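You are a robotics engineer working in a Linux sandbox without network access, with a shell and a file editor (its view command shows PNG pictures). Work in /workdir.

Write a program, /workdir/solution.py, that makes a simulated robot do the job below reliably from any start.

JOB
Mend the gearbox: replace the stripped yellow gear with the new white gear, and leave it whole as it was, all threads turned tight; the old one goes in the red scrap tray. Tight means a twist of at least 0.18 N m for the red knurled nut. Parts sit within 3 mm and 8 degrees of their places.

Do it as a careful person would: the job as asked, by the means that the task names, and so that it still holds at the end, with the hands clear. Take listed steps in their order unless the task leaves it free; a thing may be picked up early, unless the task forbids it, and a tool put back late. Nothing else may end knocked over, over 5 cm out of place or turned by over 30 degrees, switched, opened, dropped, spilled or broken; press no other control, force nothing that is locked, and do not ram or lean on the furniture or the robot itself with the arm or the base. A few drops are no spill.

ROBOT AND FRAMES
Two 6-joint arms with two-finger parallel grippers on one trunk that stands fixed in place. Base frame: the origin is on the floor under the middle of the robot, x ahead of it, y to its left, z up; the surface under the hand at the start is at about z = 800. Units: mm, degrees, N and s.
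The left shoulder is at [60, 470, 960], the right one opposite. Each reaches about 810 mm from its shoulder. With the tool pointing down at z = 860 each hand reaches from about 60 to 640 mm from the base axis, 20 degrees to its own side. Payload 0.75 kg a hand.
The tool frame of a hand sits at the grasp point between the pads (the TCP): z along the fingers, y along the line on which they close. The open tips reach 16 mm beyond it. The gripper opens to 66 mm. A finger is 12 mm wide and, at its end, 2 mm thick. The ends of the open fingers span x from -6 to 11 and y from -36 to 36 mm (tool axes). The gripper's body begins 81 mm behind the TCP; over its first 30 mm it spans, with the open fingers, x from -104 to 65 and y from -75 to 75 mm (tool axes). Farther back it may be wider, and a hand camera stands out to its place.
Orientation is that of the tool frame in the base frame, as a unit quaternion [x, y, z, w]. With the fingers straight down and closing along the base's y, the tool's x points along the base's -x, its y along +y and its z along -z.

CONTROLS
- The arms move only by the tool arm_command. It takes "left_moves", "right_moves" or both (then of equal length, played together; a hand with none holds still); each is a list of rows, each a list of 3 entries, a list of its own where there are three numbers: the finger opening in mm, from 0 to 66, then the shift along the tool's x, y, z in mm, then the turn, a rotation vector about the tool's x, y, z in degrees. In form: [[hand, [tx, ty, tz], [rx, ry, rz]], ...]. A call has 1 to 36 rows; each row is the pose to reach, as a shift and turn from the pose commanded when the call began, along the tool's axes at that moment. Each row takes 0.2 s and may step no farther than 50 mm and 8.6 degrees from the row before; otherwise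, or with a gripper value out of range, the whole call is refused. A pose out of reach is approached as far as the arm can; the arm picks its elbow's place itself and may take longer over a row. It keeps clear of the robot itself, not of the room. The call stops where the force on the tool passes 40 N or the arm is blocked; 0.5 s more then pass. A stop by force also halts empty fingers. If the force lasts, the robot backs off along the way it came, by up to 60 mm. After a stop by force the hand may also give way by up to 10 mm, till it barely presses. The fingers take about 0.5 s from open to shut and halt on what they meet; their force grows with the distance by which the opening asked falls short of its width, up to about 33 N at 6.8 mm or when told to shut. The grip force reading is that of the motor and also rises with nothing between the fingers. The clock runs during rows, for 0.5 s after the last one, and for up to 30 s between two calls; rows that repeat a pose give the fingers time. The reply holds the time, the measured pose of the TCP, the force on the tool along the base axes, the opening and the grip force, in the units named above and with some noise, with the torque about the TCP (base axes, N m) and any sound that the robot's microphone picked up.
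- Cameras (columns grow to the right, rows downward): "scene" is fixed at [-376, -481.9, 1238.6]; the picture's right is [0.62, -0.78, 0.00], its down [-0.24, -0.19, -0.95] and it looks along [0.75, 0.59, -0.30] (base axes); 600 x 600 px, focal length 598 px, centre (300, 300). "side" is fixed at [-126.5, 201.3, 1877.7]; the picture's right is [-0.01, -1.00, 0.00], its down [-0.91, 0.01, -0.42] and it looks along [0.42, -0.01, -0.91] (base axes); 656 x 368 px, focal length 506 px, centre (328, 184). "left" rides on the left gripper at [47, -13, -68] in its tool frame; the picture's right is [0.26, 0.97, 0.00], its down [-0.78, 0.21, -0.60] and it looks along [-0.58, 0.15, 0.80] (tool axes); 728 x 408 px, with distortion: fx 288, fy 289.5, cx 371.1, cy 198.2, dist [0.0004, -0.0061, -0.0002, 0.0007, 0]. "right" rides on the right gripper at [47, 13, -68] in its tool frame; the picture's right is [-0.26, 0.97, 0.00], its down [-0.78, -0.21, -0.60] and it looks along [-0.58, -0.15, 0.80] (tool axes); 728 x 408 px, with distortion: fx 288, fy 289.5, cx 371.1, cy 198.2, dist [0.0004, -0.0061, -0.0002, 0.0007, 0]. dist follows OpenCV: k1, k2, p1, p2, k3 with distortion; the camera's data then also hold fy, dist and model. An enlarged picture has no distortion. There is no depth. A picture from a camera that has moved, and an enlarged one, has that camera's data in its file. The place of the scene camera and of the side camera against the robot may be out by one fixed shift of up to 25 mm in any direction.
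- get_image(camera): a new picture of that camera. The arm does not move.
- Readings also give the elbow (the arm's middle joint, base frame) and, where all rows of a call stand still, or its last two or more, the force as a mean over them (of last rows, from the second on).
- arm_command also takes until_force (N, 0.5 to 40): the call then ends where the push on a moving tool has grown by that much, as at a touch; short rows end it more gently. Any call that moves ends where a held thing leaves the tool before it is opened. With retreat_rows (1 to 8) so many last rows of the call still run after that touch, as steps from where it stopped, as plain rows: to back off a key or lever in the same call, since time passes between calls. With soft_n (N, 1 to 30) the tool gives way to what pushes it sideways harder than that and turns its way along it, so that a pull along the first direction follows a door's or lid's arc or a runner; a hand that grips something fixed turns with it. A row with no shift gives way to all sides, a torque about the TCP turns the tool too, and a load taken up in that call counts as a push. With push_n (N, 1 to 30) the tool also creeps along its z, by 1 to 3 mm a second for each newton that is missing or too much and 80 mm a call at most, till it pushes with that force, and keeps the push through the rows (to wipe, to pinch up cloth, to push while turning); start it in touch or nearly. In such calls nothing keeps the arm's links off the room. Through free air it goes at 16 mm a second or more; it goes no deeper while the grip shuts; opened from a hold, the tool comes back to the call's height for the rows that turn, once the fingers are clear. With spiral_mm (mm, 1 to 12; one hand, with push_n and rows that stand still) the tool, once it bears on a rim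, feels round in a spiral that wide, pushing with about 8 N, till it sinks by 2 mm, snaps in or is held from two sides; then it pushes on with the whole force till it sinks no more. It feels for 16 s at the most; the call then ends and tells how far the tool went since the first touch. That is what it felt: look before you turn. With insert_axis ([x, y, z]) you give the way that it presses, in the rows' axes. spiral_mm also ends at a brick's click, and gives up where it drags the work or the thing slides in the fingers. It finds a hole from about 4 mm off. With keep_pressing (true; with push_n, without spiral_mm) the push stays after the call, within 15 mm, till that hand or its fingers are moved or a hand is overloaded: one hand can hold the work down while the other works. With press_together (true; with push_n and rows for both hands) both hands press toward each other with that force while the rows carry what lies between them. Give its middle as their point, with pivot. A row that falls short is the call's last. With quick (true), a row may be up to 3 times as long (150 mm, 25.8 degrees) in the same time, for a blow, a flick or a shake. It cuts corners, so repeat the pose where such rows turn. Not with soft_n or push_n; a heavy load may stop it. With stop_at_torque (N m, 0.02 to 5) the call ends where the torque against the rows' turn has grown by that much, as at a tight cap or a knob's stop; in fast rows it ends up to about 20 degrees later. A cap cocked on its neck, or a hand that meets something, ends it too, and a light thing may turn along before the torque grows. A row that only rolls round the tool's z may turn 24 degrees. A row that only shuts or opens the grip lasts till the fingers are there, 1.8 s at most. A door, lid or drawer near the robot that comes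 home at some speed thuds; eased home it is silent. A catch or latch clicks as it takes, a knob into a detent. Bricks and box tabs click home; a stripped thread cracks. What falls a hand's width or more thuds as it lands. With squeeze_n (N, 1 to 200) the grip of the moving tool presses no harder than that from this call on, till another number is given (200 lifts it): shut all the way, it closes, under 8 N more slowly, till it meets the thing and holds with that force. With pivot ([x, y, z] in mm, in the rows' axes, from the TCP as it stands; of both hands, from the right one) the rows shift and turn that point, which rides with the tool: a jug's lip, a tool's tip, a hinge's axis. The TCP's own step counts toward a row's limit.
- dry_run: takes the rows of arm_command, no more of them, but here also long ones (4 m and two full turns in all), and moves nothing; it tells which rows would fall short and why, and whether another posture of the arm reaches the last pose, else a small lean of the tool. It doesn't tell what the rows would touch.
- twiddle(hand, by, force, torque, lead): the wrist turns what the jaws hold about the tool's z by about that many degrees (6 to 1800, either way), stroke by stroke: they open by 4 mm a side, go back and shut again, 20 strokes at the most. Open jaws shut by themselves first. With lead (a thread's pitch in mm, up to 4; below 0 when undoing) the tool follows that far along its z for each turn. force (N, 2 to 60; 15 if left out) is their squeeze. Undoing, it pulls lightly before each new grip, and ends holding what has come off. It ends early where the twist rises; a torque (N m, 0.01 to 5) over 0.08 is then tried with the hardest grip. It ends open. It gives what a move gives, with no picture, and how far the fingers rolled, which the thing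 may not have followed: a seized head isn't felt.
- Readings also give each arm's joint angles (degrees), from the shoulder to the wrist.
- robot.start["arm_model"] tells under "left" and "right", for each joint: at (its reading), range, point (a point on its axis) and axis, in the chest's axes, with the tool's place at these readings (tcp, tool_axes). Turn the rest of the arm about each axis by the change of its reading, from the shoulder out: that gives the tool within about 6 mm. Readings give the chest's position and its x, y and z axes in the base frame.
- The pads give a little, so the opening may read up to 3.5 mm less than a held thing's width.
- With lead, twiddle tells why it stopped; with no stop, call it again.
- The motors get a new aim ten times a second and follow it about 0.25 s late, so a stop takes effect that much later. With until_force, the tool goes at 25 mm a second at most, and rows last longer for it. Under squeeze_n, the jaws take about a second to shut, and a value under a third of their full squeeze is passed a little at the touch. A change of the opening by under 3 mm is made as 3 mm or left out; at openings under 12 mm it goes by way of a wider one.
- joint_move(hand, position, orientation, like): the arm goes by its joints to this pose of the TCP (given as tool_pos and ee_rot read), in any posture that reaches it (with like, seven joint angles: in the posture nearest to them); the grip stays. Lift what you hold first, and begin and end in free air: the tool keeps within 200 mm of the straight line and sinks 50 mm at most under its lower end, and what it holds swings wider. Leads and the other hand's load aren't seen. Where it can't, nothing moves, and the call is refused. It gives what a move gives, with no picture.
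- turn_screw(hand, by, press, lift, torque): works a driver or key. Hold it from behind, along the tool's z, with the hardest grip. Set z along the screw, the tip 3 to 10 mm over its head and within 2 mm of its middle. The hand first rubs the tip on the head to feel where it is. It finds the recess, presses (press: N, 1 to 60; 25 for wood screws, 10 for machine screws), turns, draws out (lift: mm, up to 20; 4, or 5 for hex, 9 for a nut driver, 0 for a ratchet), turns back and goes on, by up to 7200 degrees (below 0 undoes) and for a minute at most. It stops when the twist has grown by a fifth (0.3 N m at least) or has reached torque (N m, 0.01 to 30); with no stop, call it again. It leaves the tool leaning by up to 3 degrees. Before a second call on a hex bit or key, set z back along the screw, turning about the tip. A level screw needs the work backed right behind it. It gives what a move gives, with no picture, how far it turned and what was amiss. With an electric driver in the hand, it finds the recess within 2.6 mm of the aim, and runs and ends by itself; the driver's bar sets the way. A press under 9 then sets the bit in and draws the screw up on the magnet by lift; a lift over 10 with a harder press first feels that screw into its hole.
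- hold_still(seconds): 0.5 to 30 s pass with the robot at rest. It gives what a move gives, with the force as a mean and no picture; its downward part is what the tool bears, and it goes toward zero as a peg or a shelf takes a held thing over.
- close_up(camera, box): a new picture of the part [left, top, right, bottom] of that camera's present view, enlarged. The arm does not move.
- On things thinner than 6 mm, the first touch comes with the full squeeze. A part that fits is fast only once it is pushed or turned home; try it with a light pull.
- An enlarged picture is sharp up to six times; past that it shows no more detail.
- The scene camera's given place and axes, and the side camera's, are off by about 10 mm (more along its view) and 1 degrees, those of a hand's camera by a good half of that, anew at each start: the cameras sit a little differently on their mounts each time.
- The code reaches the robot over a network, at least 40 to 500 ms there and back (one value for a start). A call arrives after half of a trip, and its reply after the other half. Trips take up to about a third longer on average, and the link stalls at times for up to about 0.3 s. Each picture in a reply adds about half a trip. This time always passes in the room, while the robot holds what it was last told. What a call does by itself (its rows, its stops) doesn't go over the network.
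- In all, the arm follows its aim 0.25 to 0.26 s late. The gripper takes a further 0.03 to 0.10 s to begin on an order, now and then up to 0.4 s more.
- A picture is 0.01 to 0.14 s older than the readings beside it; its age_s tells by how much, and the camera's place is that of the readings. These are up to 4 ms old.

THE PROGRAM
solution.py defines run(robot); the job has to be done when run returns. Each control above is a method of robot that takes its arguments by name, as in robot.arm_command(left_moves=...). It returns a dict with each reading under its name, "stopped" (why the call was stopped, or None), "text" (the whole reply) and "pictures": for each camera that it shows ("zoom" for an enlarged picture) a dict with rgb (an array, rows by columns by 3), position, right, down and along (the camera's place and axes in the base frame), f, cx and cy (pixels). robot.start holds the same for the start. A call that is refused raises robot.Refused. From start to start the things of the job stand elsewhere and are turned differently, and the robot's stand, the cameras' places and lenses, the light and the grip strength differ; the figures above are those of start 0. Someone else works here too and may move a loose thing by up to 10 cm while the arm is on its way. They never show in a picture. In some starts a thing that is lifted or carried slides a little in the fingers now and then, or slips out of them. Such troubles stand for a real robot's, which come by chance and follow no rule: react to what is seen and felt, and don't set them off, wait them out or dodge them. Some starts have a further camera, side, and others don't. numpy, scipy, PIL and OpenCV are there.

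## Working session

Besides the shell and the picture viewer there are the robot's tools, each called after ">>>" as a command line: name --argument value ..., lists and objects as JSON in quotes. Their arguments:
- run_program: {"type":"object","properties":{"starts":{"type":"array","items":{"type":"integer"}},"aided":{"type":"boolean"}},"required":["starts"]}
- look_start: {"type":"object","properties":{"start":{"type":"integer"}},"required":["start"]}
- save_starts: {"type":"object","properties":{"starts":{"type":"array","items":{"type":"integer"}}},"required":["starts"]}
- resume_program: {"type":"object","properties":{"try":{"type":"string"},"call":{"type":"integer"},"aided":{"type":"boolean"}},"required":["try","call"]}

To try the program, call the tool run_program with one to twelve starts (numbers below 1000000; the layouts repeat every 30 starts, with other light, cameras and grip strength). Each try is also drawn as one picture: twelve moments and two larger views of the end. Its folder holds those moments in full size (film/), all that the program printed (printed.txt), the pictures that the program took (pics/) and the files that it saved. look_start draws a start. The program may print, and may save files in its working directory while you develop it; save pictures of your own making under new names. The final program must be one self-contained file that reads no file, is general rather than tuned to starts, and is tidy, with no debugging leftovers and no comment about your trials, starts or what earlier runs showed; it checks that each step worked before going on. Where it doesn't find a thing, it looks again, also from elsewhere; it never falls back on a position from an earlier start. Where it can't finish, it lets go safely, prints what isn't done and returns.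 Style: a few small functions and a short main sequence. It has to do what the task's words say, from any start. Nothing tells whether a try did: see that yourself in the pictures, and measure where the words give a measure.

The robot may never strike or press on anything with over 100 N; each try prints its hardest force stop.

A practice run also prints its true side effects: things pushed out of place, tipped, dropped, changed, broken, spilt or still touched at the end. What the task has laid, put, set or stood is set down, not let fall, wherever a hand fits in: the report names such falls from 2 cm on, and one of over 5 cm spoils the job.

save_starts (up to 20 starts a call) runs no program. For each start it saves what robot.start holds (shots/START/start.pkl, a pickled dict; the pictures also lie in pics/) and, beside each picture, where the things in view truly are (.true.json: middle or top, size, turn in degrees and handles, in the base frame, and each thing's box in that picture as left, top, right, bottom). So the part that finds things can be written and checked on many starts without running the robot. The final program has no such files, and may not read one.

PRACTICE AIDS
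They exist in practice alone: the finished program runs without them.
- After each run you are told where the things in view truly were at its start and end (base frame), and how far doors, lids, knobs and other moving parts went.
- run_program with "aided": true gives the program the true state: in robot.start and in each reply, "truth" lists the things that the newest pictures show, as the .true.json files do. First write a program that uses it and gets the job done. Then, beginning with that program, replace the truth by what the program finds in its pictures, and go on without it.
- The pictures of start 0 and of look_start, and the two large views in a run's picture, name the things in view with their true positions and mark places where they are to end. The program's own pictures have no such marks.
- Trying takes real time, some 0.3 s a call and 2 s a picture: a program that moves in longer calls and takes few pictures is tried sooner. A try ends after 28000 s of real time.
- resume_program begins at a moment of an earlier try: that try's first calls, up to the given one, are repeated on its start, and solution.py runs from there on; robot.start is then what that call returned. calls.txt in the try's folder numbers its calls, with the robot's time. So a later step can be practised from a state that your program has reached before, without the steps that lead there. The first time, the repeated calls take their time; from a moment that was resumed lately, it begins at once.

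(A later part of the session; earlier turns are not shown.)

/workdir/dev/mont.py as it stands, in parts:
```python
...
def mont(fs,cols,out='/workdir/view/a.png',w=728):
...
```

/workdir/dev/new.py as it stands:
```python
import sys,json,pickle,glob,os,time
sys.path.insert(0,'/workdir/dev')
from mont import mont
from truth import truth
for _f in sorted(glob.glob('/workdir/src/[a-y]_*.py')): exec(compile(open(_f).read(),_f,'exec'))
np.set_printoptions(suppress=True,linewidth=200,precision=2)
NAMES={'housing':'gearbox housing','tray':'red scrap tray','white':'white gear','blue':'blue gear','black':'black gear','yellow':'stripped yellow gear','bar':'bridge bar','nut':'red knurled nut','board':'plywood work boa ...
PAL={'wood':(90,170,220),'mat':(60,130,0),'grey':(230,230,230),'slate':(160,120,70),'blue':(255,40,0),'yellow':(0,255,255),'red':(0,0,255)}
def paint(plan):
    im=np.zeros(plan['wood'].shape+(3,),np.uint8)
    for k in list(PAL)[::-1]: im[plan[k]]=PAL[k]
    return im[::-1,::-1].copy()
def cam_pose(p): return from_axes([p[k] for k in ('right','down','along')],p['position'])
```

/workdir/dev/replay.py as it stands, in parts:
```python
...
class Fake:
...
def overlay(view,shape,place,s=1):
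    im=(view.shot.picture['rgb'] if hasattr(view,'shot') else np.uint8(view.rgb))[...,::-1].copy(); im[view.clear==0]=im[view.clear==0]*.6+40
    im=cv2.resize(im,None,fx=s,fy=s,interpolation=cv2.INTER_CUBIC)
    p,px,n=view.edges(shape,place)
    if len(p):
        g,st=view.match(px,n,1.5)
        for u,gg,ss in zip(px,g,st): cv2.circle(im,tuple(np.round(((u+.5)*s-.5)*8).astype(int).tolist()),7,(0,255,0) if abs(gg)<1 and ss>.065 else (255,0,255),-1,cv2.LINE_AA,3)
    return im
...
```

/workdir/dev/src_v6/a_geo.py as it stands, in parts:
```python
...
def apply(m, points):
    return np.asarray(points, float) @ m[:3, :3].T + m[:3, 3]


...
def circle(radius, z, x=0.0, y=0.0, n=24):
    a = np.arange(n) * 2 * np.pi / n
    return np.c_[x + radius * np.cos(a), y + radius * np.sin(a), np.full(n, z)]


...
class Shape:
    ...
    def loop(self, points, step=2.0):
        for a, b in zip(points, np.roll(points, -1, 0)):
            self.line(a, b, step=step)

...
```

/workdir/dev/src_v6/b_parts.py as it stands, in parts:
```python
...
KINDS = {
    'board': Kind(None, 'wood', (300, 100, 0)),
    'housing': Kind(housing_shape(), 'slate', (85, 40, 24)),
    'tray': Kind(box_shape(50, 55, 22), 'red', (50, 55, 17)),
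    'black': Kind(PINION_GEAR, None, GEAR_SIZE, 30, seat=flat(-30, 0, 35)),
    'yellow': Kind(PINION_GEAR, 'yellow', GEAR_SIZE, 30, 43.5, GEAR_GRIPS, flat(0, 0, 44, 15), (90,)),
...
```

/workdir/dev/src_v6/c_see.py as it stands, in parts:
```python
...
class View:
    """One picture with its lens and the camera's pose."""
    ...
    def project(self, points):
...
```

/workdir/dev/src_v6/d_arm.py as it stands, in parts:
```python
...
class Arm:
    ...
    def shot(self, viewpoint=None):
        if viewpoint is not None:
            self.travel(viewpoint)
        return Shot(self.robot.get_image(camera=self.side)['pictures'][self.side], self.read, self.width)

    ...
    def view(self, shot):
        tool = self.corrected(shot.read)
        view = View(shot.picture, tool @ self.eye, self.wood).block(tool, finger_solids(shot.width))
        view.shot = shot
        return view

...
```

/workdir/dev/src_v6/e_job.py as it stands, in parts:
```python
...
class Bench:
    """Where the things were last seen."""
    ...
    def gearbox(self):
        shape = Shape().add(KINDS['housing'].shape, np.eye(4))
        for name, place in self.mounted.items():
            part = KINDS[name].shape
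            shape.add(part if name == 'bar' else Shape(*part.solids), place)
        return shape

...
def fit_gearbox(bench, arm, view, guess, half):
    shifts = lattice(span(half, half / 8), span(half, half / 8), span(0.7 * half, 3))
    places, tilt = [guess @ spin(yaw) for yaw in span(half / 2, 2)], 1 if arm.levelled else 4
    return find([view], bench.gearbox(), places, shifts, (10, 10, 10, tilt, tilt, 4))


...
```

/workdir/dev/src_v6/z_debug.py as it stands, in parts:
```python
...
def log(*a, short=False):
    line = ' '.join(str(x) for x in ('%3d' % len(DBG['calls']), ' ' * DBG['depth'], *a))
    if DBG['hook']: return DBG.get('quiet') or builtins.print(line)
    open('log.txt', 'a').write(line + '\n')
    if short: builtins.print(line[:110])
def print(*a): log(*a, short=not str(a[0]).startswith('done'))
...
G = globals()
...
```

```bash
cd /workdir && awk '$1>=200 && $1<=262' runs/024_start24/log.txt | grep -v "level\|spots" | cut -c1-150; echo; awk '$1>=200 && $1<=226' runs/024_start26/log.txt | grep -v "level\|spots" | cut -c1-150; echo; awk '$1>=166 && $1<=180' runs/024_start4/log.txt | cut -c1-150
```

```text
202   reach_round -> part (364.1 68.6 806.9 y-34.5 t0.0) tool (364.6 68.6 825.3 y-109.6 t15.4) T(364 71 809 y162 t0 @202)
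204   move err [-0.4 -0.7 -6.2 -0.3  0.  -0. ] F[ 6.7 10.2 -1.1] M0.09 w43.4 slack 26
206  take -> F[ 1.3  1.  -1.1] M-0.00 w43.4
206  slip_on white
210   find -> white 0.78 (386.0 -104.9 918.9 y-16.3 t1.0) d[0.1 0.4 0.7]
210   held white (4.8 -0.0 17.6 y-75.4 t15.3) change [-0.6 -0.  -0.5 -0.9 -0.2  0.3]
210   find -> box 0.85 (391.4 -91.9 805.8 y-91.3 t0.3) d[ 1.6  2.1 -3.2]
212   feel_onto off [-0.2 -0.2  4.2 -0.   0.1  0.1]
213    touch [ 2.   1.6  3.1  0.7 -0.6  0.1] F[2.4 4.  6.5] M0.06 w43.4
214    touch [ 2.   1.7  3.1  0.9 -0.9 -0.1] F[0.7 1.8 3.3] M-0.08 w43.4
215    touch [ 1.9  1.7  3.1  1.  -0.9  0. ] F[5.2 5.3 4.5] M0.06 w43.4
216    touch [ 0.6  0.6  3.4  0.9 -0.7 -0.3] F[1.9 1.8 4.2] M-0.02 w43.4
217    touch [-0.   0.2  3.2  1.  -1.  -0.1] F[3.1 2.  5.8] M0.01 w43.4
218    touch [-0.6 -0.2  3.2  1.  -0.8  0. ] F[-0.7 -0.9  2.1] M0.01 w43.4
219    touch [-0.8 -0.3  3.2  0.9 -0.9 -0.1] F[-0.1 -1.4  2.4] M0.07 w43.4
220    touch [-1.1 -0.5  3.2  0.9 -0.7 -0.1] F[0.1 0.3 2.5] M0.06 w43.4
221    touch [-0.8 -0.3  3.2  0.7 -0.6  0.2] F[-3.3 -4.2  1.6] M0.03 w43.4
222    touch [-0.7 -0.2  3.2  0.7 -0.6 -0.1] F[-1.6 -2.1  2.2] M0.02 w43.4
222   feel_onto -> False
223   move err [-0.6 -1.1 -1.2 -0.4  0.2 -0.2] F[-1.9 -2.  -2.2] M-0.04 w43.4 slack 114
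223   set_down white ground (368.9 -470.8 800.0 y87.3 t0.0)
227    find -> white 0.85 (359.0 -469.1 921.0 y-92.7 t1.1) d[-0.1  0.   0.1]
227    held white (4.8 -0.0 17.5 y-75.4 t15.5) change [ 0.   0.  -0.1  0.   0.2  0. ]
229    move err [ 1.5  3.   7.4  0.4 -0.2  0.4] F[-11.8   0.3  22.6] M0.05 w43.5 slack 340
230    release -> (372.7 -475.0 804.1 y-92.5 t0.8)
233    find -> white 0.92 (371.0 -466.0 803.7 y-62.2 t1.5) d[-3. -0.  3.]
233   MISSING None [('slip_on', 1089)]
233  take white right tool (373.9 -465.4 820.2 y-167.2 t0.0) T(370 -466 800 y104 t0 @233)
237   find -> white 0.85 (370.3 -463.7 803.6 y-92.0 t0.9) d[ 0.3  0.3 -0.1]
240   find -> white 0.93 (369.9 -465.7 803.4 y-92.3 t0.8) d[-0.1  0.3 -0.2]
244   reach_round -> part (369.9 -465.7 803.4 y-92.3 t0.0) tool (371.7 -465.3 819.7 y-167.2 t0.2) T(370 -466 800 y104 t0 @244)
246   move err [ 0.7 -0.   1.3 -0.1 -0.5  0.1] F[-0.3  0.6 -0.9] M0.03 w43.4 slack 275
246  take -> F[-0.3  0.6 -0.9] M0.03 w43.4
246  slip_on white
250   find -> white 0.83 (394.8 -106.5 922.1 y-16.9 t0.9) d[ 0.1  0.1 -0.2]
250   held white (2.1 -0.1 16.6 y-74.9 t0.6) change [-0.1 -0.1  0.2 -0.7 -0.   0.1]
250   find -> box 0.89 (389.8 -93.3 812.3 y-90.9 t0.2) d[-0.9 -1.5  3.3]
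254   feel_onto off [ 0.7 -0.7  3.  -0.2 -0.2  0.1]
255    touch [ 2.   0.7 -0.5  0.1 -0.5  0.1] F[2.5 2.7 5.6] M0.04 w43.4
256    touch [ 1.9  0.9 -0.5  0.5 -0.7 -0.2] F[1.4 1.9 2.4] M-0.02 w43.4
257    touch [ 0.5 -0.8 -0.7  0.2 -0.5 -0.1] F[-1.8 -2.7  0.3] M-0.06 w43.4
258    touch [-1.1 -1.1 -5.5 -0.1 -0.3  0.1] F[-3.  -2.2 -3. ] M-0.00 w43.4
258   feel_onto -> True
258   feel_onto off [-1.1 -1.1  6.5 -0.1 -0.3  0.1]
259    touch [-0.6 -0.5 -4.3 -0.2 -0.1 -0. ] F[-3.8 -4.5 -2.8] M-0.03 w43.4
259   feel_onto -> True
259   feel_onto off [-0.6 -0.5  7.7 -0.2 -0.1 -0. ]
260    touch [ 0.2 -0.6 -3.7 -0.3 -0.1 -0. ] F[-4.1 -5.7 -0.6] M0.04 w43.4
260   feel_onto -> True
261   move err [ 0.1 -0.3  2.  -0.2  0.1 -0.1] F[-3.4 -4.5  0.3] M-0.03 w43.4 slack 87
262   release -> (392.2 -93.0 852.0 y-16.0 t0.5)

202   find -> white 0.84 (357.0 40.0 920.0 y165.7 t1.2) d[-0.2 -0.3  0.2]
202   held white (3.2 0.2 17.1 y134.7 t0.8) change [ 0.3  0.2 -0.2 -0.7 -0.  -0.4]
202   find -> box 0.85 (355.7 57.9 806.6 y-89.2 t0.5) d[-2.4  9.3 -2.4]
205   feel_onto off [ 0.2  0.6  4.6  0.2 -0.2  0. ]
206    touch [ 0.9 -0.5  1.4 -0.2 -0.5 -0.3] F[-2.9  3.5  0.9] M0.08 w43.4
207    touch [ 1.4 -0.9  1.4 -0.4 -0.5 -0.1] F[-2.6  3.  -0.5] M0.04 w43.4
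208    touch [ 1.  -0.8  1.4 -0.4 -0.5 -0.1] F[ 1.  -1.   2.6] M-0.01 w43.4
209    touch [ 0.1  0.   1.8 -0.3 -0.4 -0.1] F[-1.4  1.4  1.1] M0.01 w43.4
210    touch [ 0.4 -0.5  1.8 -0.6 -0.6  0. ] F[ 3.  -3.3  3.4] M0.07 w43.4
211    touch [-0.4  0.2  1.7 -0.3 -0.6 -0.1] F[-1.5  2.5  0.7] M-0.03 w43.4
212    touch [-0.3 -0.1  1.7 -0.5 -0.5 -0.1] F[ 1.1 -1.9  2.9] M0.00 w43.4
213    touch [-0.6  0.1  1.7 -0.2 -0.6 -0.1] F[-0.7  1.2  1.3] M-0.04 w43.4
214    touch [-0.5  0.1  1.7 -0.4 -0.5 -0.1] F[-2.   3.3  1.2] M0.05 w43.4
215    touch [-0.  -0.7  1.4 -0.6 -0.5 -0.2] F[ 4.6 -6.8  6.6] M0.03 w43.4
215   feel_onto -> False
216   move err [-0.8  0.7 -2.1  0.2  0.1 -0.1] F[ 1.1 -1.7 -0.7] M0.04 w43.4 slack 68
216   set_down white ground (379.5 243.3 809.0 y91.3 t0.0)
220    find -> white 0.87 (369.2 244.3 923.1 y31.2 t0.5) d[0.  0.  0.2]
220    held white (3.2 0.2 16.9 y134.7 t1.0) change [ 0.   0.  -0.2 -0.1 -0.1 -0. ]
222    move err [ 0.4 -1.1  5.3 -0.  -0.   0.2] F[-2.6  2.2  8.8] M0.08 w43.4 slack 198
223    release -> (379.0 239.2 810.6 y31.1 t0.3)
226    find -> white 0.94 (379.9 242.6 809.7 y31.3 t1.2) d[-0.1  0.6  0.3]
226   MISSING None [('slip_on', 1089)]
226  take white left tool (382.9 241.9 826.2 y166.3 t0.0) T(380 240 809 y-136 t0 @226)

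166   spots yellow 0.96[ 450 -358    0]
167   find -> white 0.79 (451.3 -357.7 811.8 y-118.0 t0.6) d[ 1.3  0.3 -1.2]
167  done: scrap the yellow gear
167  take white right tool (445.7 50.8 825.8 y-105.0 t20.0) T(432 29 809 y-15 t0 @167)
169   move err [  3.3  -0.1 -11.5  -1.3   0.1  -0.6] F[10.4 11.1  1.1] M-0.05 w62.0 slack 2
171   spots grey
171   MISSING white [('take', 1011), ('reach_round', 1001)]
171  hunt white
176   candidates -> white 1.29[440  44   0]
179   spots grey 1.29[442  42   0]
180   find -> white 0.91 (436.8 42.2 823.5 y1.3 t2.9) d[-5.2  0.2 14.5]
180   look_at -> white True (436.8 42.2 823.5 y1.3 t0.0) T(432 29 809 y-15 t0 @180)
180  hunt -> (436.8 42.2 823.5 y1.3 t0.0)T(432 29 809 y-15 t0 @180)
180  take white right tool (436.5 40.9 840.3 y-103.7 t20.0) T(432 29 809 y-15 t0 @180)
```

```bash
cd /workdir/dev && export OMP_NUM_THREADS=1 && cat replay.py; cat b2.py | head -30
```

```text
"""replay.py RUN START [calls to draw...] : re-run the current src on a recorded run"""
from new import *
import new
def open_run(run,start):
    d=glob.glob(f'/workdir/runs/{int(run):03d}_start{start}')[0]
    st,calls,moves=pickle.load(open(d+'/record.pkl','rb'))
    fs=[f for f in sorted(glob.glob(d+'/pics/*.png'),key=lambda f:int(os.path.basename(f).split('_')[0])) if '/000_' not in f]
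    ps=[p for c in calls for p in c[2]['pictures'].values()]; assert len(fs)==len(ps),(len(fs),len(ps))
    for f,p in zip(fs,ps): p['file']=f
    return d,st,calls,moves
class Fake:
    class Refused(Exception): pass
    def __init__(s,run,start,upto=9999):
        s.d,s.start,s.calls,_=open_run(run,start); s.k=0; s.upto=upto
    def __getattr__(s,name):
        def call(**kw):
            if s.k>=min(len(s.calls),s.upto) or s.calls[s.k][0]!=name: raise EOFError('diverged at %d'%s.k)
            r=s.calls[s.k][2]; s.k+=1
            for c,p in r['pictures'].items():
                p['rgb']=cv2.imread(p['file'])[...,::-1].copy()
            return r
        return call
def overlay(view,shape,place,s=1):
    im=(view.shot.picture['rgb'] if hasattr(view,'shot') else np.uint8(view.rgb))[...,::-1].copy(); im[view.clear==0]=im[view.clear==0]*.6+40
    im=cv2.resize(im,None,fx=s,fy=s,interpolation=cv2.INTER_CUBIC)
    p,px,n=view.edges(shape,place)
    if len(p):
        g,st=view.match(px,n,1.5)
        for u,gg,ss in zip(px,g,st): cv2.circle(im,tuple(np.round(((u+.5)*s-.5)*8).astype(int).tolist()),7,(0,255,0) if abs(gg)<1 and ss>.065 else (255,0,255),-1,cv2.LINE_AA,3)
    return im
def replay(run,start,hook=None,upto=9999,quiet=False,src='/workdir/src'):
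    G=dict()
    for f in sorted(glob.glob(src+'/*.py')): exec(compile(open(f).read(),f,'exec'),G)
    fake=Fake(run,start,upto); G['DBG']['hook']=lambda *a:hook and hook(fake.k,G,*a)
    G['DBG']['quiet']=quiet
    try: G['run'](fake)
    except EOFError as e: print(e)
    return G
if __name__=='__main__':
    want=[int(a) for a in sys.argv[3:]]; ims=[]
    def hook(k,G,views,shape,r):
        if k in want:
            for v in views:
                im=overlay(v,shape,r[1]); cv2.putText(im,'%d %.2f'%(k,r[0]),(5,400),0,.6,(0,255,255),2); ims.append(im)
    replay(sys.argv[1],sys.argv[2],hook,max(want) if want else 9999,quiet=bool(want))
    if ims: mont(ims,2)
# dump all gearbox fits (v3 replay): view, shape, guess, result
from replay import *
import replay as R
run,start=sys.argv[1:3]
out=[]
G=dict()
for f in sorted(glob.glob('/workdir/dev/src_v3/*.py')): exec(compile(open(f).read(),f,'exec'),G)
fake=Fake(run,start); G['DBG']['hook']=lambda *a:None; G['DBG']['quiet']=True
f0=G['find']
def find2(views,shape,places,shifts,spread,*a):
    r=f0(views,shape,places,shifts,spread,*a)
    if spread[0]==10: out.append((fake.k,views[0].shot.picture['file'],{k:v for k,v in views[0].shot.picture.items() if k!='rgb'},views[0].at,np.packbits(views[0].clear),shape.edges,shape.solids,places[len(places)//2],spread,abs(shifts).max(),r))
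    return r
G['find']=find2
try: G['run'](fake)
except EOFError as e: print(e)
pickle.dump(out,open(f'/workdir/dev/hf_{run}_{start}.pkl','wb')); print(start,len(out))
```

```bash
cd /workdir/dev && cat > s1.py <<'E'
import re,glob,sys,numpy as np
np.set_printoptions(suppress=True,precision=1,linewidth=200)
num=lambda s:[float(x) for x in re.findall(r'-?\d+\.?\d*',s)]
rows=[]
for d in sorted(sum([glob.glob(f'/workdir/runs/{r}_*') for r in sys.argv[1:]],[])):
    L=open(d+'/log.txt').read().split('\n'); cur=None
    for l in L:
        if 'slip_on ' in l and 'MISSING' not in l: cur=dict(name=l.split()[-1],t=[],d=d[-11:],k=int(l[:3]),st=0)
        if not cur: continue
        if ' held ' in l: cur['lean']=num(l.split('(')[1].split(')')[0])[-1]
        if 'find -> box' in l and not cur['t']: cur['share']=num(l.split('box')[1])[0]; cur['bk']=int(l[:3]); cur['tilt']=num(l.split('(')[1].split(')')[0])[-1]
        if 'touch' in l: cur['t'].append((cur['st'],num(l.split('[')[1].split(']')[0])[:3]))
        if 'feel_onto ->' in l: cur['st']+=1; cur['ok']='True' in l
        if 'move err' in l and cur['t']:
            cur['end']=num(l.split('[')[1].split(']')[0])[:3]; rows.append(cur); cur=None
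for n in ('white','blue','bar','nut'):
    R=[r for r in rows if r['name']==n]
    print(n,'touches',[sum(s==0 for s,_ in r['t']) for r in R]); print('   all',[len(r['t']) for r in R]); print('   end z',np.array([r['end'][2]-3 for r in R if r['ok']]))
for r in rows:
    if r['name']=='white': print(r['d'],r['bk'],'lean',r['lean'],'share',r['share'],'tilt',r['tilt'],'n',len(r['t']),'first',r['t'][0][1],'last',r['t'][-1][1][:2],r['ok'],'endz %.1f'%(r['end'][2]-3))
E
python3 s1.py 023 024
```

```text
white touches [1, 1, 2, 2, 1, 4, 1, 10, 1, 2, 1, 1, 1, 1, 1, 10, 4, 5, 10, 2, 1, 2, 1, 1]
   all [1, 1, 2, 2, 1, 4, 1, 10, 1, 2, 1, 3, 3, 3, 8, 10, 6, 14, 10, 6, 3, 13, 3, 5]
   end z [ 0.2 35.7 -1.  -1.1 -1.2  0.4  1.  30.3 30.4 -0.7 -1.3  0.   0.1  2.5 -1.   0.2  1.  -0.8 -0.3 -1.2 -0.8]
blue touches [1, 1, 1, 2, 1, 6, 1, 1, 1, 1, 4, 3, 1, 5, 1, 2, 5, 1, 5, 1, 1]
   all [1, 1, 1, 2, 1, 6, 1, 1, 1, 1, 5, 8, 2, 6, 2, 3, 6, 2, 6, 2, 2]
   end z [-0.2 -0.8 -1.2  0.  -0.7 -0.3 -0.3 -0.2  0.1 -0.8 -0.6  3.3 -0.1 -0.6 -0.5 -0.9 -0.9 -0.7 -0.2 -1.1 -0.7]
bar touches [1, 2, 1, 1, 1, 1, 1, 2, 2, 1, 3, 1, 1, 1, 1, 1, 2, 1, 1, 1, 1]
   all [2, 3, 4, 2, 3, 2, 2, 3, 4, 2, 4, 2, 2, 2, 3, 2, 3, 2, 2, 2, 2]
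   end z [-0.5 -0.6 -0.8 -1.3 -0.8 -0.9 -0.5  0.3  3.8 -0.6  1.  -0.4 -0.8 -0.6  0.   0.  -1.  -0.5 -0.4 -0.9 -0.8]
nut touches [1, 6, 1, 1, 1, 3, 4, 1, 3, 2, 1, 1, 2, 1, 2, 1, 2, 1, 3, 7, 4]
   all [1, 6, 1, 1, 1, 3, 4, 1, 3, 2, 1, 1, 2, 1, 2, 1, 2, 1, 3, 7, 4]
   end z [ 0.3 -0.2 -0.3  0.4  0.   0.5 -0.1  0.4  0.  -0.3 -0.7 -0.1  0.1 -0.3 -0.8  0.3 -0.2 -0.3  0.1 -0.2 -0.1]
023_start15 185 lean 0.5 share 0.85 tilt 0.4 n 1 first [0.9, -0.6, -3.9] last [0.9, -0.6] True endz 0.2
023_start16 192 lean 22.1 share 0.86 tilt 0.4 n 1 first [-0.2, -0.1, -3.0] last [-0.2, -0.1] True endz 35.7
023_start17 204 lean 0.5 share 0.93 tilt 0.2 n 2 first [0.6, -0.2, -0.4] last [-0.4, -0.3] True endz -1.0
023_start18 199 lean 0.6 share 0.89 tilt 0.1 n 2 first [-0.1, -0.7, -1.0] last [-0.3, 0.8] True endz -1.1
023_start19 192 lean 0.2 share 0.83 tilt 0.2 n 1 first [-0.4, 0.8, -4.6] last [-0.4, 0.8] True endz -1.2
023_start21 183 lean 0.6 share 0.84 tilt 0.3 n 4 first [1.5, 2.2, 0.9] last [-0.7, -0.6] True endz 0.4
023_start23 185 lean 1.0 share 0.84 tilt 0.4 n 1 first [0.7, -0.5, -3.3] last [0.7, -0.5] True endz 1.0
023_start25 203 lean 14.9 share 0.83 tilt 0.5 n 10 first [-0.1, 0.0, -0.8] last [-1.2, 0.9] False endz -2.5
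023_start25 246 lean 0.3 share 0.85 tilt 0.6 n 1 first [-0.1, -0.5, -4.4] last [-0.1, -0.5] True endz 30.3
023_start27 188 lean 10.5 share 0.89 tilt 0.1 n 2 first [0.1, 0.4, -0.7] last [-0.1, -0.5] True endz 30.4
023_start29 187 lean 5.0 share 0.89 tilt 0.1 n 1 first [-0.3, 0.4, -4.8] last [-0.3, 0.4] True endz -0.7
/024_start0 184 lean 19.8 share 0.87 tilt 0.1 n 3 first [-0.2, -0.1, -2.1] last [-0.2, 0.4] True endz -1.3
024_start10 200 lean 1.1 share 0.85 tilt 0.3 n 3 first [0.3, -0.3, -2.5] last [-0.4, 0.6] True endz 0.0
024_start13 187 lean 1.1 share 0.86 tilt 0.5 n 3 first [0.1, -0.9, -3.1] last [0.1, -0.8] True endz 0.1
/024_start2 185 lean 21.4 share 0.77 tilt 0.2 n 8 first [-0.1, 0.7, -4.4] last [-0.1, 0.5] True endz 2.5
024_start24 210 lean 15.3 share 0.85 tilt 0.3 n 10 first [2.0, 1.6, 3.1] last [-0.7, -0.2] False endz -4.2
024_start24 250 lean 0.6 share 0.89 tilt 0.2 n 6 first [2.0, 0.7, -0.5] last [0.2, -0.6] True endz -1.0
024_start25 194 lean 0.3 share 0.82 tilt 0.5 n 14 first [-1.2, -0.6, -0.5] last [-0.0, 0.5] True endz 0.2
024_start26 202 lean 0.8 share 0.85 tilt 0.5 n 10 first [0.9, -0.5, 1.4] last [-0.0, -0.7] False endz -5.1
024_start26 243 lean 1.3 share 0.79 tilt 0.5 n 6 first [-0.2, -1.0, -0.9] last [-0.3, -0.9] True endz 1.0
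024_start28 188 lean 0.8 share 0.83 tilt 0.1 n 3 first [-0.2, -0.6, -6.8] last [-0.0, 0.6] True endz -0.8
/024_start4 204 lean 20.1 share 0.89 tilt 1.5 n 13 first [0.4, -0.3, -0.3] last [0.4, -0.1] True endz -0.3
/024_start6 180 lean 4.7 share 0.86 tilt 0.1 n 3 first [-0.7, -0.2, -3.7] last [-0.4, 0.4] True endz -1.2
/024_start8 182 lean 5.3 share 0.91 tilt 0.2 n 5 first [0.8, -0.7, -4.8] last [0.7, 0.5] True endz -0.8
```

```bash
cd /workdir/dev && export OMP_NUM_THREADS=1 && cat > s2.py <<'E'
# dump gearbox fits made with a load in hand (and the held fit before), replaying with a given src
from replay import *
def dump(run,start,src):
    out=[]; G=dict()
    for f in sorted(glob.glob(src+'/*.py')): exec(compile(open(f).read(),f,'exec'),G)
    fake=Fake(run,start); G['DBG']['hook']=lambda *a:None; G['DBG']['quiet']=True
    f0=G['fit_gearbox']
    def fg(bench,arm,view,guess,half):
        r=f0(bench,arm,view,guess,half)
        out.append(dict(k=fake.k,pic={k:v for k,v in view.shot.picture.items() if k!='rgb'},at=view.at,clear=np.packbits(view.clear),mounted=dict(bench.mounted),guess=guess,half=half,r=r,load=arm.load,held=arm.held,tool=arm.tool,side=arm.side,levelled=arm.levelled,eye=arm.eye,width=view.shot.width))
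        return r
    G['fit_gearbox']=fg
    try: G['run'](fake)
    except EOFError as e: print(e)
    pickle.dump(out,open(f'/workdir/dev/gf_{int(run)}_{start}.pkl','wb')); print(start,len(out),flush=True)
if __name__=='__main__':
    for s in sys.argv[3:]: dump(sys.argv[1],s,'/workdir/dev/'+sys.argv[2])
E
(python3 s2.py 024 src_v6 24 25 4 0 8 13 > s2a.txt 2>&1 &) ; (python3 s2.py 024 src_v6 26 2 6 10 28 > s2b.txt 2>&1 &) ; cd ..; for s in 2 25 4; do echo $s; grep -A22 "slip_on white" runs/024_start$s/log.txt | grep "touch\|move err\|held" | cut -c1-120; done
```

```text
2
185   held white (0.9 0.3 19.2 y-164.2 t21.4) change [-0.3  0.3  0.2 -2.3 -1.3 -1.1]
189    touch [-0.1  0.7 -4.4  0.1  0.1  0.1] F[-1.7  3.3 -2. ] M-0.04 w43.6
190    touch [ 0.5 -0.4  2.6 -0.3 -0.2  0. ] F[ 3.1 -4.5  4. ] M0.05 w43.6
191    touch [ 0.6 -0.4  2.7 -0.7 -0.2  0. ] F[ 4.1 -5.8  3.3] M-0.05 w43.6
192    touch [ 0.   0.1 -0.1 -0.2 -0.1  0.1] F[ 2.4 -2.   0.3] M-0.03 w43.6
193    touch [-0.2  0.6 -5.9  0.1  0.1  0.1] F[ 2.1 -1.2 -2.5] M-0.02 w43.6
194    touch [-0.1  0.5 -0.2 -0.   0.1  0.1] F[-5.4  8.9 -1.4] M0.05 w43.6
195    touch [ 0.   0.1 -0.5 -0.  -0.1  0.1] F[-3.7  6.1 -1.1] M0.06 w43.6
196    touch [-0.1  0.5 -3.9  0.1 -0.  -0. ] F[-3.2  6.3 -3.2] M-0.02 w43.6
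197   move err [ 0.1 -0.3  5.5 -0.  -0.1 -0. ] F[-5.6  9.5 -0.6] M-0.06 w43.6 slack 29
25
194   held white (3.9 0.0 16.6 y105.3 t0.3) change [ 0.5  0.  -0.6  0.5 -0.1  0.4]
197    touch [-1.2 -0.6 -0.5 -0.3 -0.   0.1] F[ 1.6 -3.5  1.4] M-0.07 w43.4
198    touch [-0.9 -0.2 -0.5 -0.3 -0.   0.1] F[-0.4  0.5 -0.2] M-0.06 w43.4
199    touch [-0.1  0.5  1.3 -0.2 -0.   0.2] F[-8.  13.4 -2.4] M-0.09 w43.4
200    touch [ 0.7 -0.7  0.3 -0.5 -0.2  0.2] F[ 5.1 -7.2  1.6] M-0.08 w43.4
201    touch [-0.5  1.2 -6.4 -0.   0.1  0.2] F[-3.5  4.8 -3.9] M-0.02 w43.4
202    touch [-0.   1.2 -0.4 -0.  -0.1  0.1] F[-6.4 10.7 -2.1] M-0.01 w43.4
203    touch [-0.3  0.7 -0.4 -0.1  0.   0.2] F[-2.2  1.9 -0.1] M0.04 w43.4
204    touch [ 0.1  0.8 -1.3 -0.1  0.   0.2] F[ 5.1 -6.   1.8] M-0.02 w43.4
205    touch [-0.7  0.9 -2.8  0.1  0.2  0.2] F[-6.   8.1 -2.4] M0.03 w43.4
206    touch [ 0.2  1.  -0.8 -0.2 -0.1  0.1] F[ 1.2 -1.  -0.3] M0.03 w43.4
207    touch [-0.2  1.4 -1.1 -0.1  0.   0.1] F[-6.8  9.6 -1.9] M0.02 w43.4
208    touch [ 0.3  0.6  1.1 -0.  -0.1  0.1] F[-8.4 12.8 -2.1] M-0.04 w43.4
209    touch [ 0.2  0.7 -0.6  0.2 -0.   0.2] F[ 2.1 -2.5  2.1] M-0.05 w43.4
4
204   held white (5.4 -0.1 18.0 y-103.4 t20.1) change [-0.2 -0.1 -0.1 -0.6 -0.1  0.7]
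208    touch [ 0.4 -0.3 -0.3  0.  -0.1 -0.3] F[1.8 0.7 2.9] M-0.02 w43.3
209    touch [ 0.  -0.4 -2.8 -0.1 -0.1 -0.2] F[-2.6 -1.4 -0.3] M-0.01 w43.3
210    touch [ 0.7 -0.1  3.4  0.2 -0.3 -0.2] F[-0.4 -2.   6.6] M-0.02 w43.3
211    touch [ 0.6 -0.1  3.4  0.3 -0.3  0.2] F[-5.3 -3.7  3.4] M0.05 w43.3
212    touch [ 0.7 -0.   3.4  0.3 -0.3  0.1] F[-3.2 -2.5  4. ] M0.05 w43.3
213    touch [ 0.7  0.   3.4  0.4 -0.4  0.1] F[-2.5 -2.4  4.5] M0.05 w43.3
214    touch [ 0.9  0.   3.4  0.5 -0.6 -0.2] F[1.7 0.  5.3] M0.05 w43.3
215    touch [ 0.8  0.   3.4  0.5 -0.6 -0.1] F[1.  1.3 4.7] M-0.03 w43.3
216    touch [ 0.9  0.2  3.4  0.6 -0.5 -0.3] F[-0.1 -0.4  3.8] M-0.07 w43.3
217    touch [ 0.9  0.1  3.4  0.7 -0.8 -0.1] F[1.7 0.8 3.3] M0.13 w43.3
218    touch [-0.1 -0.3 -1.5  0.2 -0.1 -0.1] F[-0.9 -1.2 -0.7] M-0.01 w43.3
219    touch [-0.3 -0.8 -2.8  0.3 -0.5 -0.3] F[ 0.2  0.4 -3.7] M0.05 w43.3
220    touch [ 0.4 -0.1 -3.4 -0.1 -0.1 -0.2] F[-1.6 -1.4 -1.2] M0.01 w43.3
```

```bash
cd /workdir/dev && export OMP_NUM_THREADS=1 && sleep 200; cat s2a.txt s2b.txt; cat > s3.py <<'E'
from replay import *
def load(run,s):
    out=[]
    for e in pickle.load(open(f'/workdir/dev/gf_{run}_{s}.pkl','rb')):
        out.append(e)
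    return out
def view_of(e):
    pic={**e['pic'],'rgb':cv2.imread(e['pic']['file'])[...,::-1].copy()}
    v=View(pic,e['at']); v.clear=np.unpackbits(e['clear'])[:v.clear.size].reshape(v.clear.shape); return v
def shape_of(e):
    class B: mounted=e['mounted']
    return Bench.gearbox(B)
if __name__=='__main__':
    ims=[]
    for a in sys.argv[1:]:
        s,k=a.split(':'); e=next(e for e in load(24,s) if e['k']==int(k)); v=view_of(e)
        im=overlay(v,shape_of(e),e['r'][1],3); px=v.project(apply(e['r'][1],(0,0,50)))*3
        x0=int(np.clip(px[0]-360,0,728*3-720)); y0=int(np.clip(px[1]-450,0,408*3-900)); ims.append(im[y0:y0+900,x0:x0+720].copy())
    mont(ims,2)
E
python3 s3.py 24:210 26:202
```

```text
24 20
26 20
2 19
```

View /workdir/view/a.png

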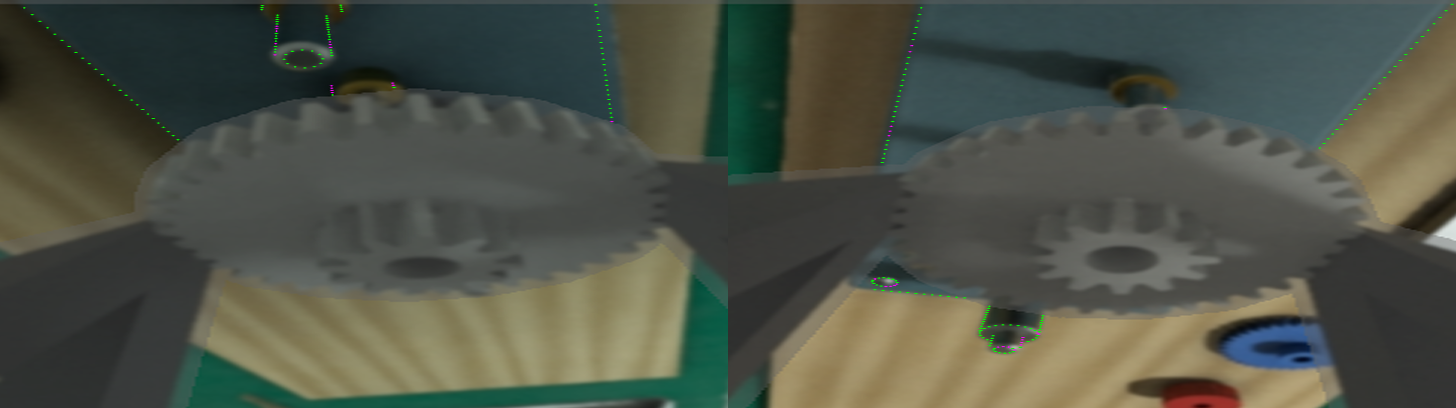

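```bash
cd /workdir/dev && export OMP_NUM_THREADS=1 && python3 - <<'E'
from s3 import *
ims=[]
for s,k in ((24,210),(26,202)):
    e=next(e for e in load(24,s) if e['k']==k); v=view_of(e)
    im=overlay(v,shape_of(e),e['r'][1],3); ims.append(im[:900,730:1450])
    print(inv(e['r'][1])@e['at'])
cv2.imwrite('/workdir/view/a.png',np.hstack(ims))
E
```

```text
[[ -0.25  -0.58  -0.78  70.39]
 [ -0.97   0.21   0.16 -13.24]
 [  0.07   0.79  -0.61 175.7 ]
 [  0.     0.     0.     1.  ]]
[[  0.25  -0.77  -0.58  61.35]
 [ -0.97  -0.21  -0.14  12.19]
 [ -0.01   0.6   -0.8  194.72]
 [  0.     0.     0.     1.  ]]
```

View /workdir/view/a.png

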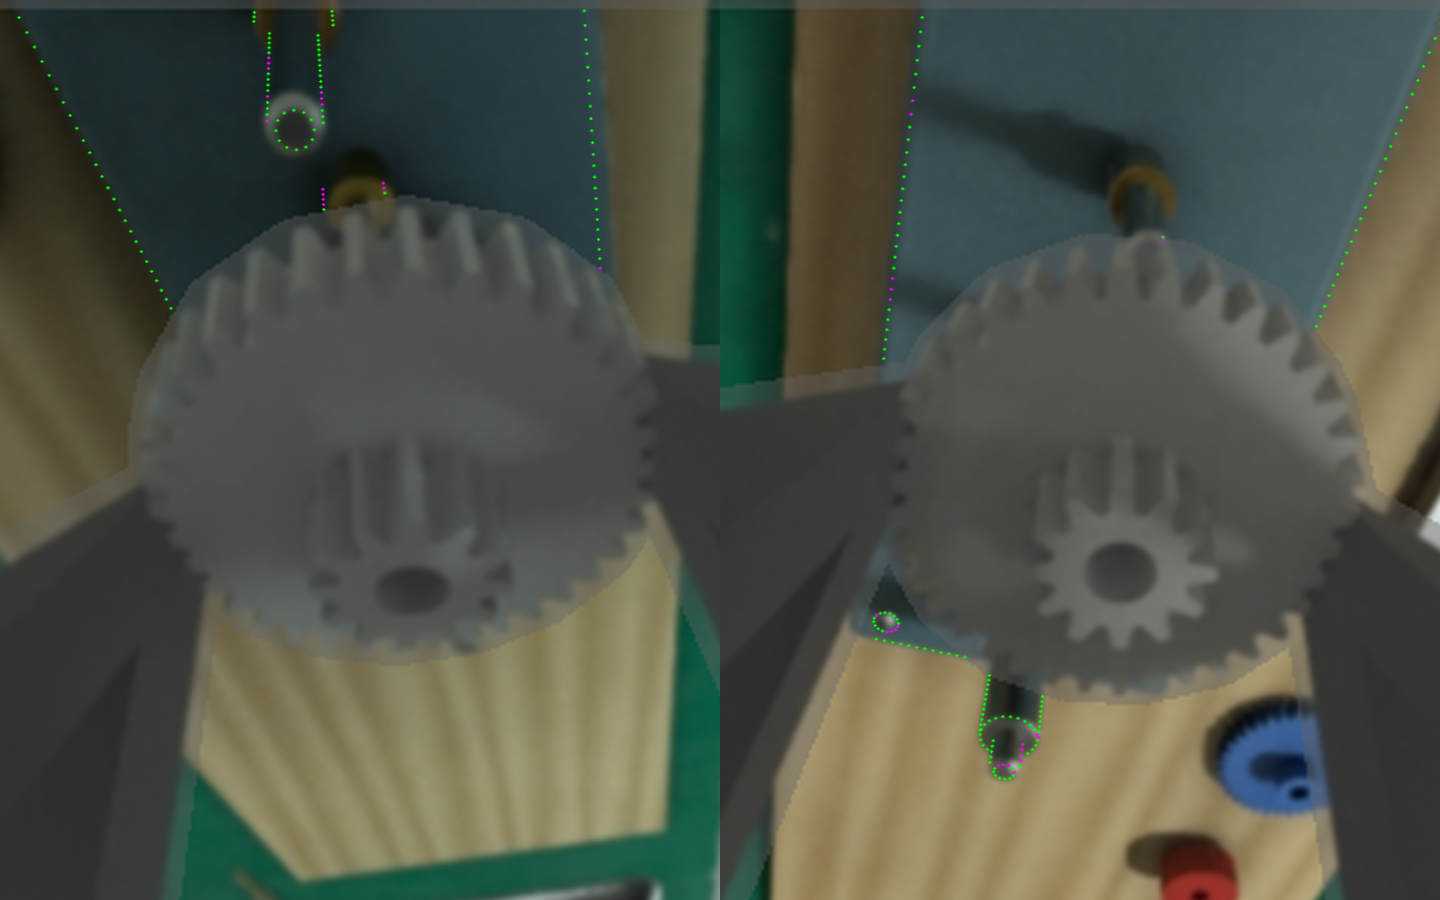

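```bash
cd /workdir/dev && export OMP_NUM_THREADS=1 && sleep 120; cat s2a.txt s2b.txt; cat > s4.py <<'E'
from s3 import *
base=housing_shape
def v1():
    s=base()
    for x,z in ((0,44),(30,53)): s.loop(circle(5,z,x,n=24)); 
    return s
def v2():
    s=v1()
    for x,z1 in ((-68, 80.5), (-30, 79.5), (0, 90), (30, 80.5), (68, 80.5)): s.loop(circle(3,z1-1,x,n=16))
    return s
want={24:{210:3.7,250:0},26:{202:2.2,243:0},2:{185:0},25:{194:0},4:{204:0},6:{180:0},0:{184:0},10:{200:0},8:{182:0},13:{187:0},28:{188:0}}
shapes=[base(),v1(),v2()]
for s,ks in want.items():
    if not os.path.exists(f'gf_24_{s}.pkl'): continue
    for e in load(24,s):
        if e['k'] in ks:
            v=view_of(e); out=[]
            for sh in shapes:
                KINDS['housing']=KINDS['housing']._replace(shape=sh)
                class B: gearbox=staticmethod(lambda: shape_of(e))
                class A: levelled=True
                r=fit_gearbox(B,A,v,e['guess'],16)
                out.append('%.2f %s'%(r[0],np.round(apply(r[1],(0,0,90))-apply(e['r'][1],(0,0,90)),1)))
            print(s,e['k'],ks[e['k']],*out,flush=True)
E
python3 s4.py
```

```text
24 20
25 19
4 19
0 19
26 20
2 19
6 19
10 19
24 210 3.7 0.85 [0. 0. 0.] 0.85 [-0.1 -0.1  0. ] 0.80 [-0.7 -1.9  4.1]
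24 250 0 0.89 [0. 0. 0.] 0.86 [-0.1 -0.9  0.3] 0.88 [-0.1 -0.6  0.2]
26 202 2.2 0.85 [0. 0. 0.] 0.80 [-0.2  0.  -0.1] 0.80 [0.  0.1 0. ]
26 243 0 0.79 [0. 0. 0.] 0.77 [-0.2 -1.2  0.1] 0.79 [-0.1 -1.2  0.3]
2 185 0 0.77 [0. 0. 0.] 0.76 [-0.1 -0.1  0. ] 0.78 [ 0.  -0.1  0.1]
25 194 0 0.82 [0. 0. 0.] 0.81 [-0.1 -0.5  0.2] 0.80 [-0.  -0.   0.1]
4 204 0 0.89 [0. 0. 0.] 0.84 [-0.7 -1.3 -0.3] 0.84 [-0.3 -0.1 -0.3]
6 180 0 0.86 [0. 0. 0.] 0.85 [ 0.   0.1 -0. ] 0.85 [-0.  -0.   0.1]
0 184 0 0.87 [0. 0. 0.] 0.87 [0. 0. 0.] 0.87 [-0.  -0.2 -0. ]
10 200 0 0.85 [0. 0. 0.] 0.83 [ 0.  -0.1  0.2] 0.86 [ 0.1 -0.2  0.2]
28 188 0 0.83 [0. 0. 0.] 0.83 [0. 0. 0.] 0.83 [0.  0.1 0. ]
```

```bash
cd /workdir/dev && export OMP_NUM_THREADS=1 && cat > s5.py <<'E'
from s3 import *
base=housing_shape
def v2():
    s=base()
    for x,z in ((0,44),(30,53)): s.loop(circle(5,z,x,n=24)); 
    for x,z1 in ((-68, 80.5), (-30, 79.5), (0, 90), (30, 80.5), (68, 80.5)): s.loop(circle(3,z1-1,x,n=16))
    return s
KINDS['housing']=KINDS['housing']._replace(shape=v2())
ims=[]
for s,k in ((24,210),(26,202),(28,188),(10,200)):
    e=next(e for e in load(24,s) if e['k']==k); v=view_of(e)
    class B: gearbox=staticmethod(lambda: shape_of(e))
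    class A: levelled=True
    r=fit_gearbox(B,A,v,e['guess'],16)
    im=overlay(v,shape_of(e),r[1],4); ims.append(im[:440,1000:1900]); ims.append(im[760:1100,1000:1900])
cv2.imwrite('/workdir/view/a.png',np.hstack([np.vstack(ims[:4]),np.vstack(ims[4:])]))
E
python3 s5.py
```

```text
(no output)
```

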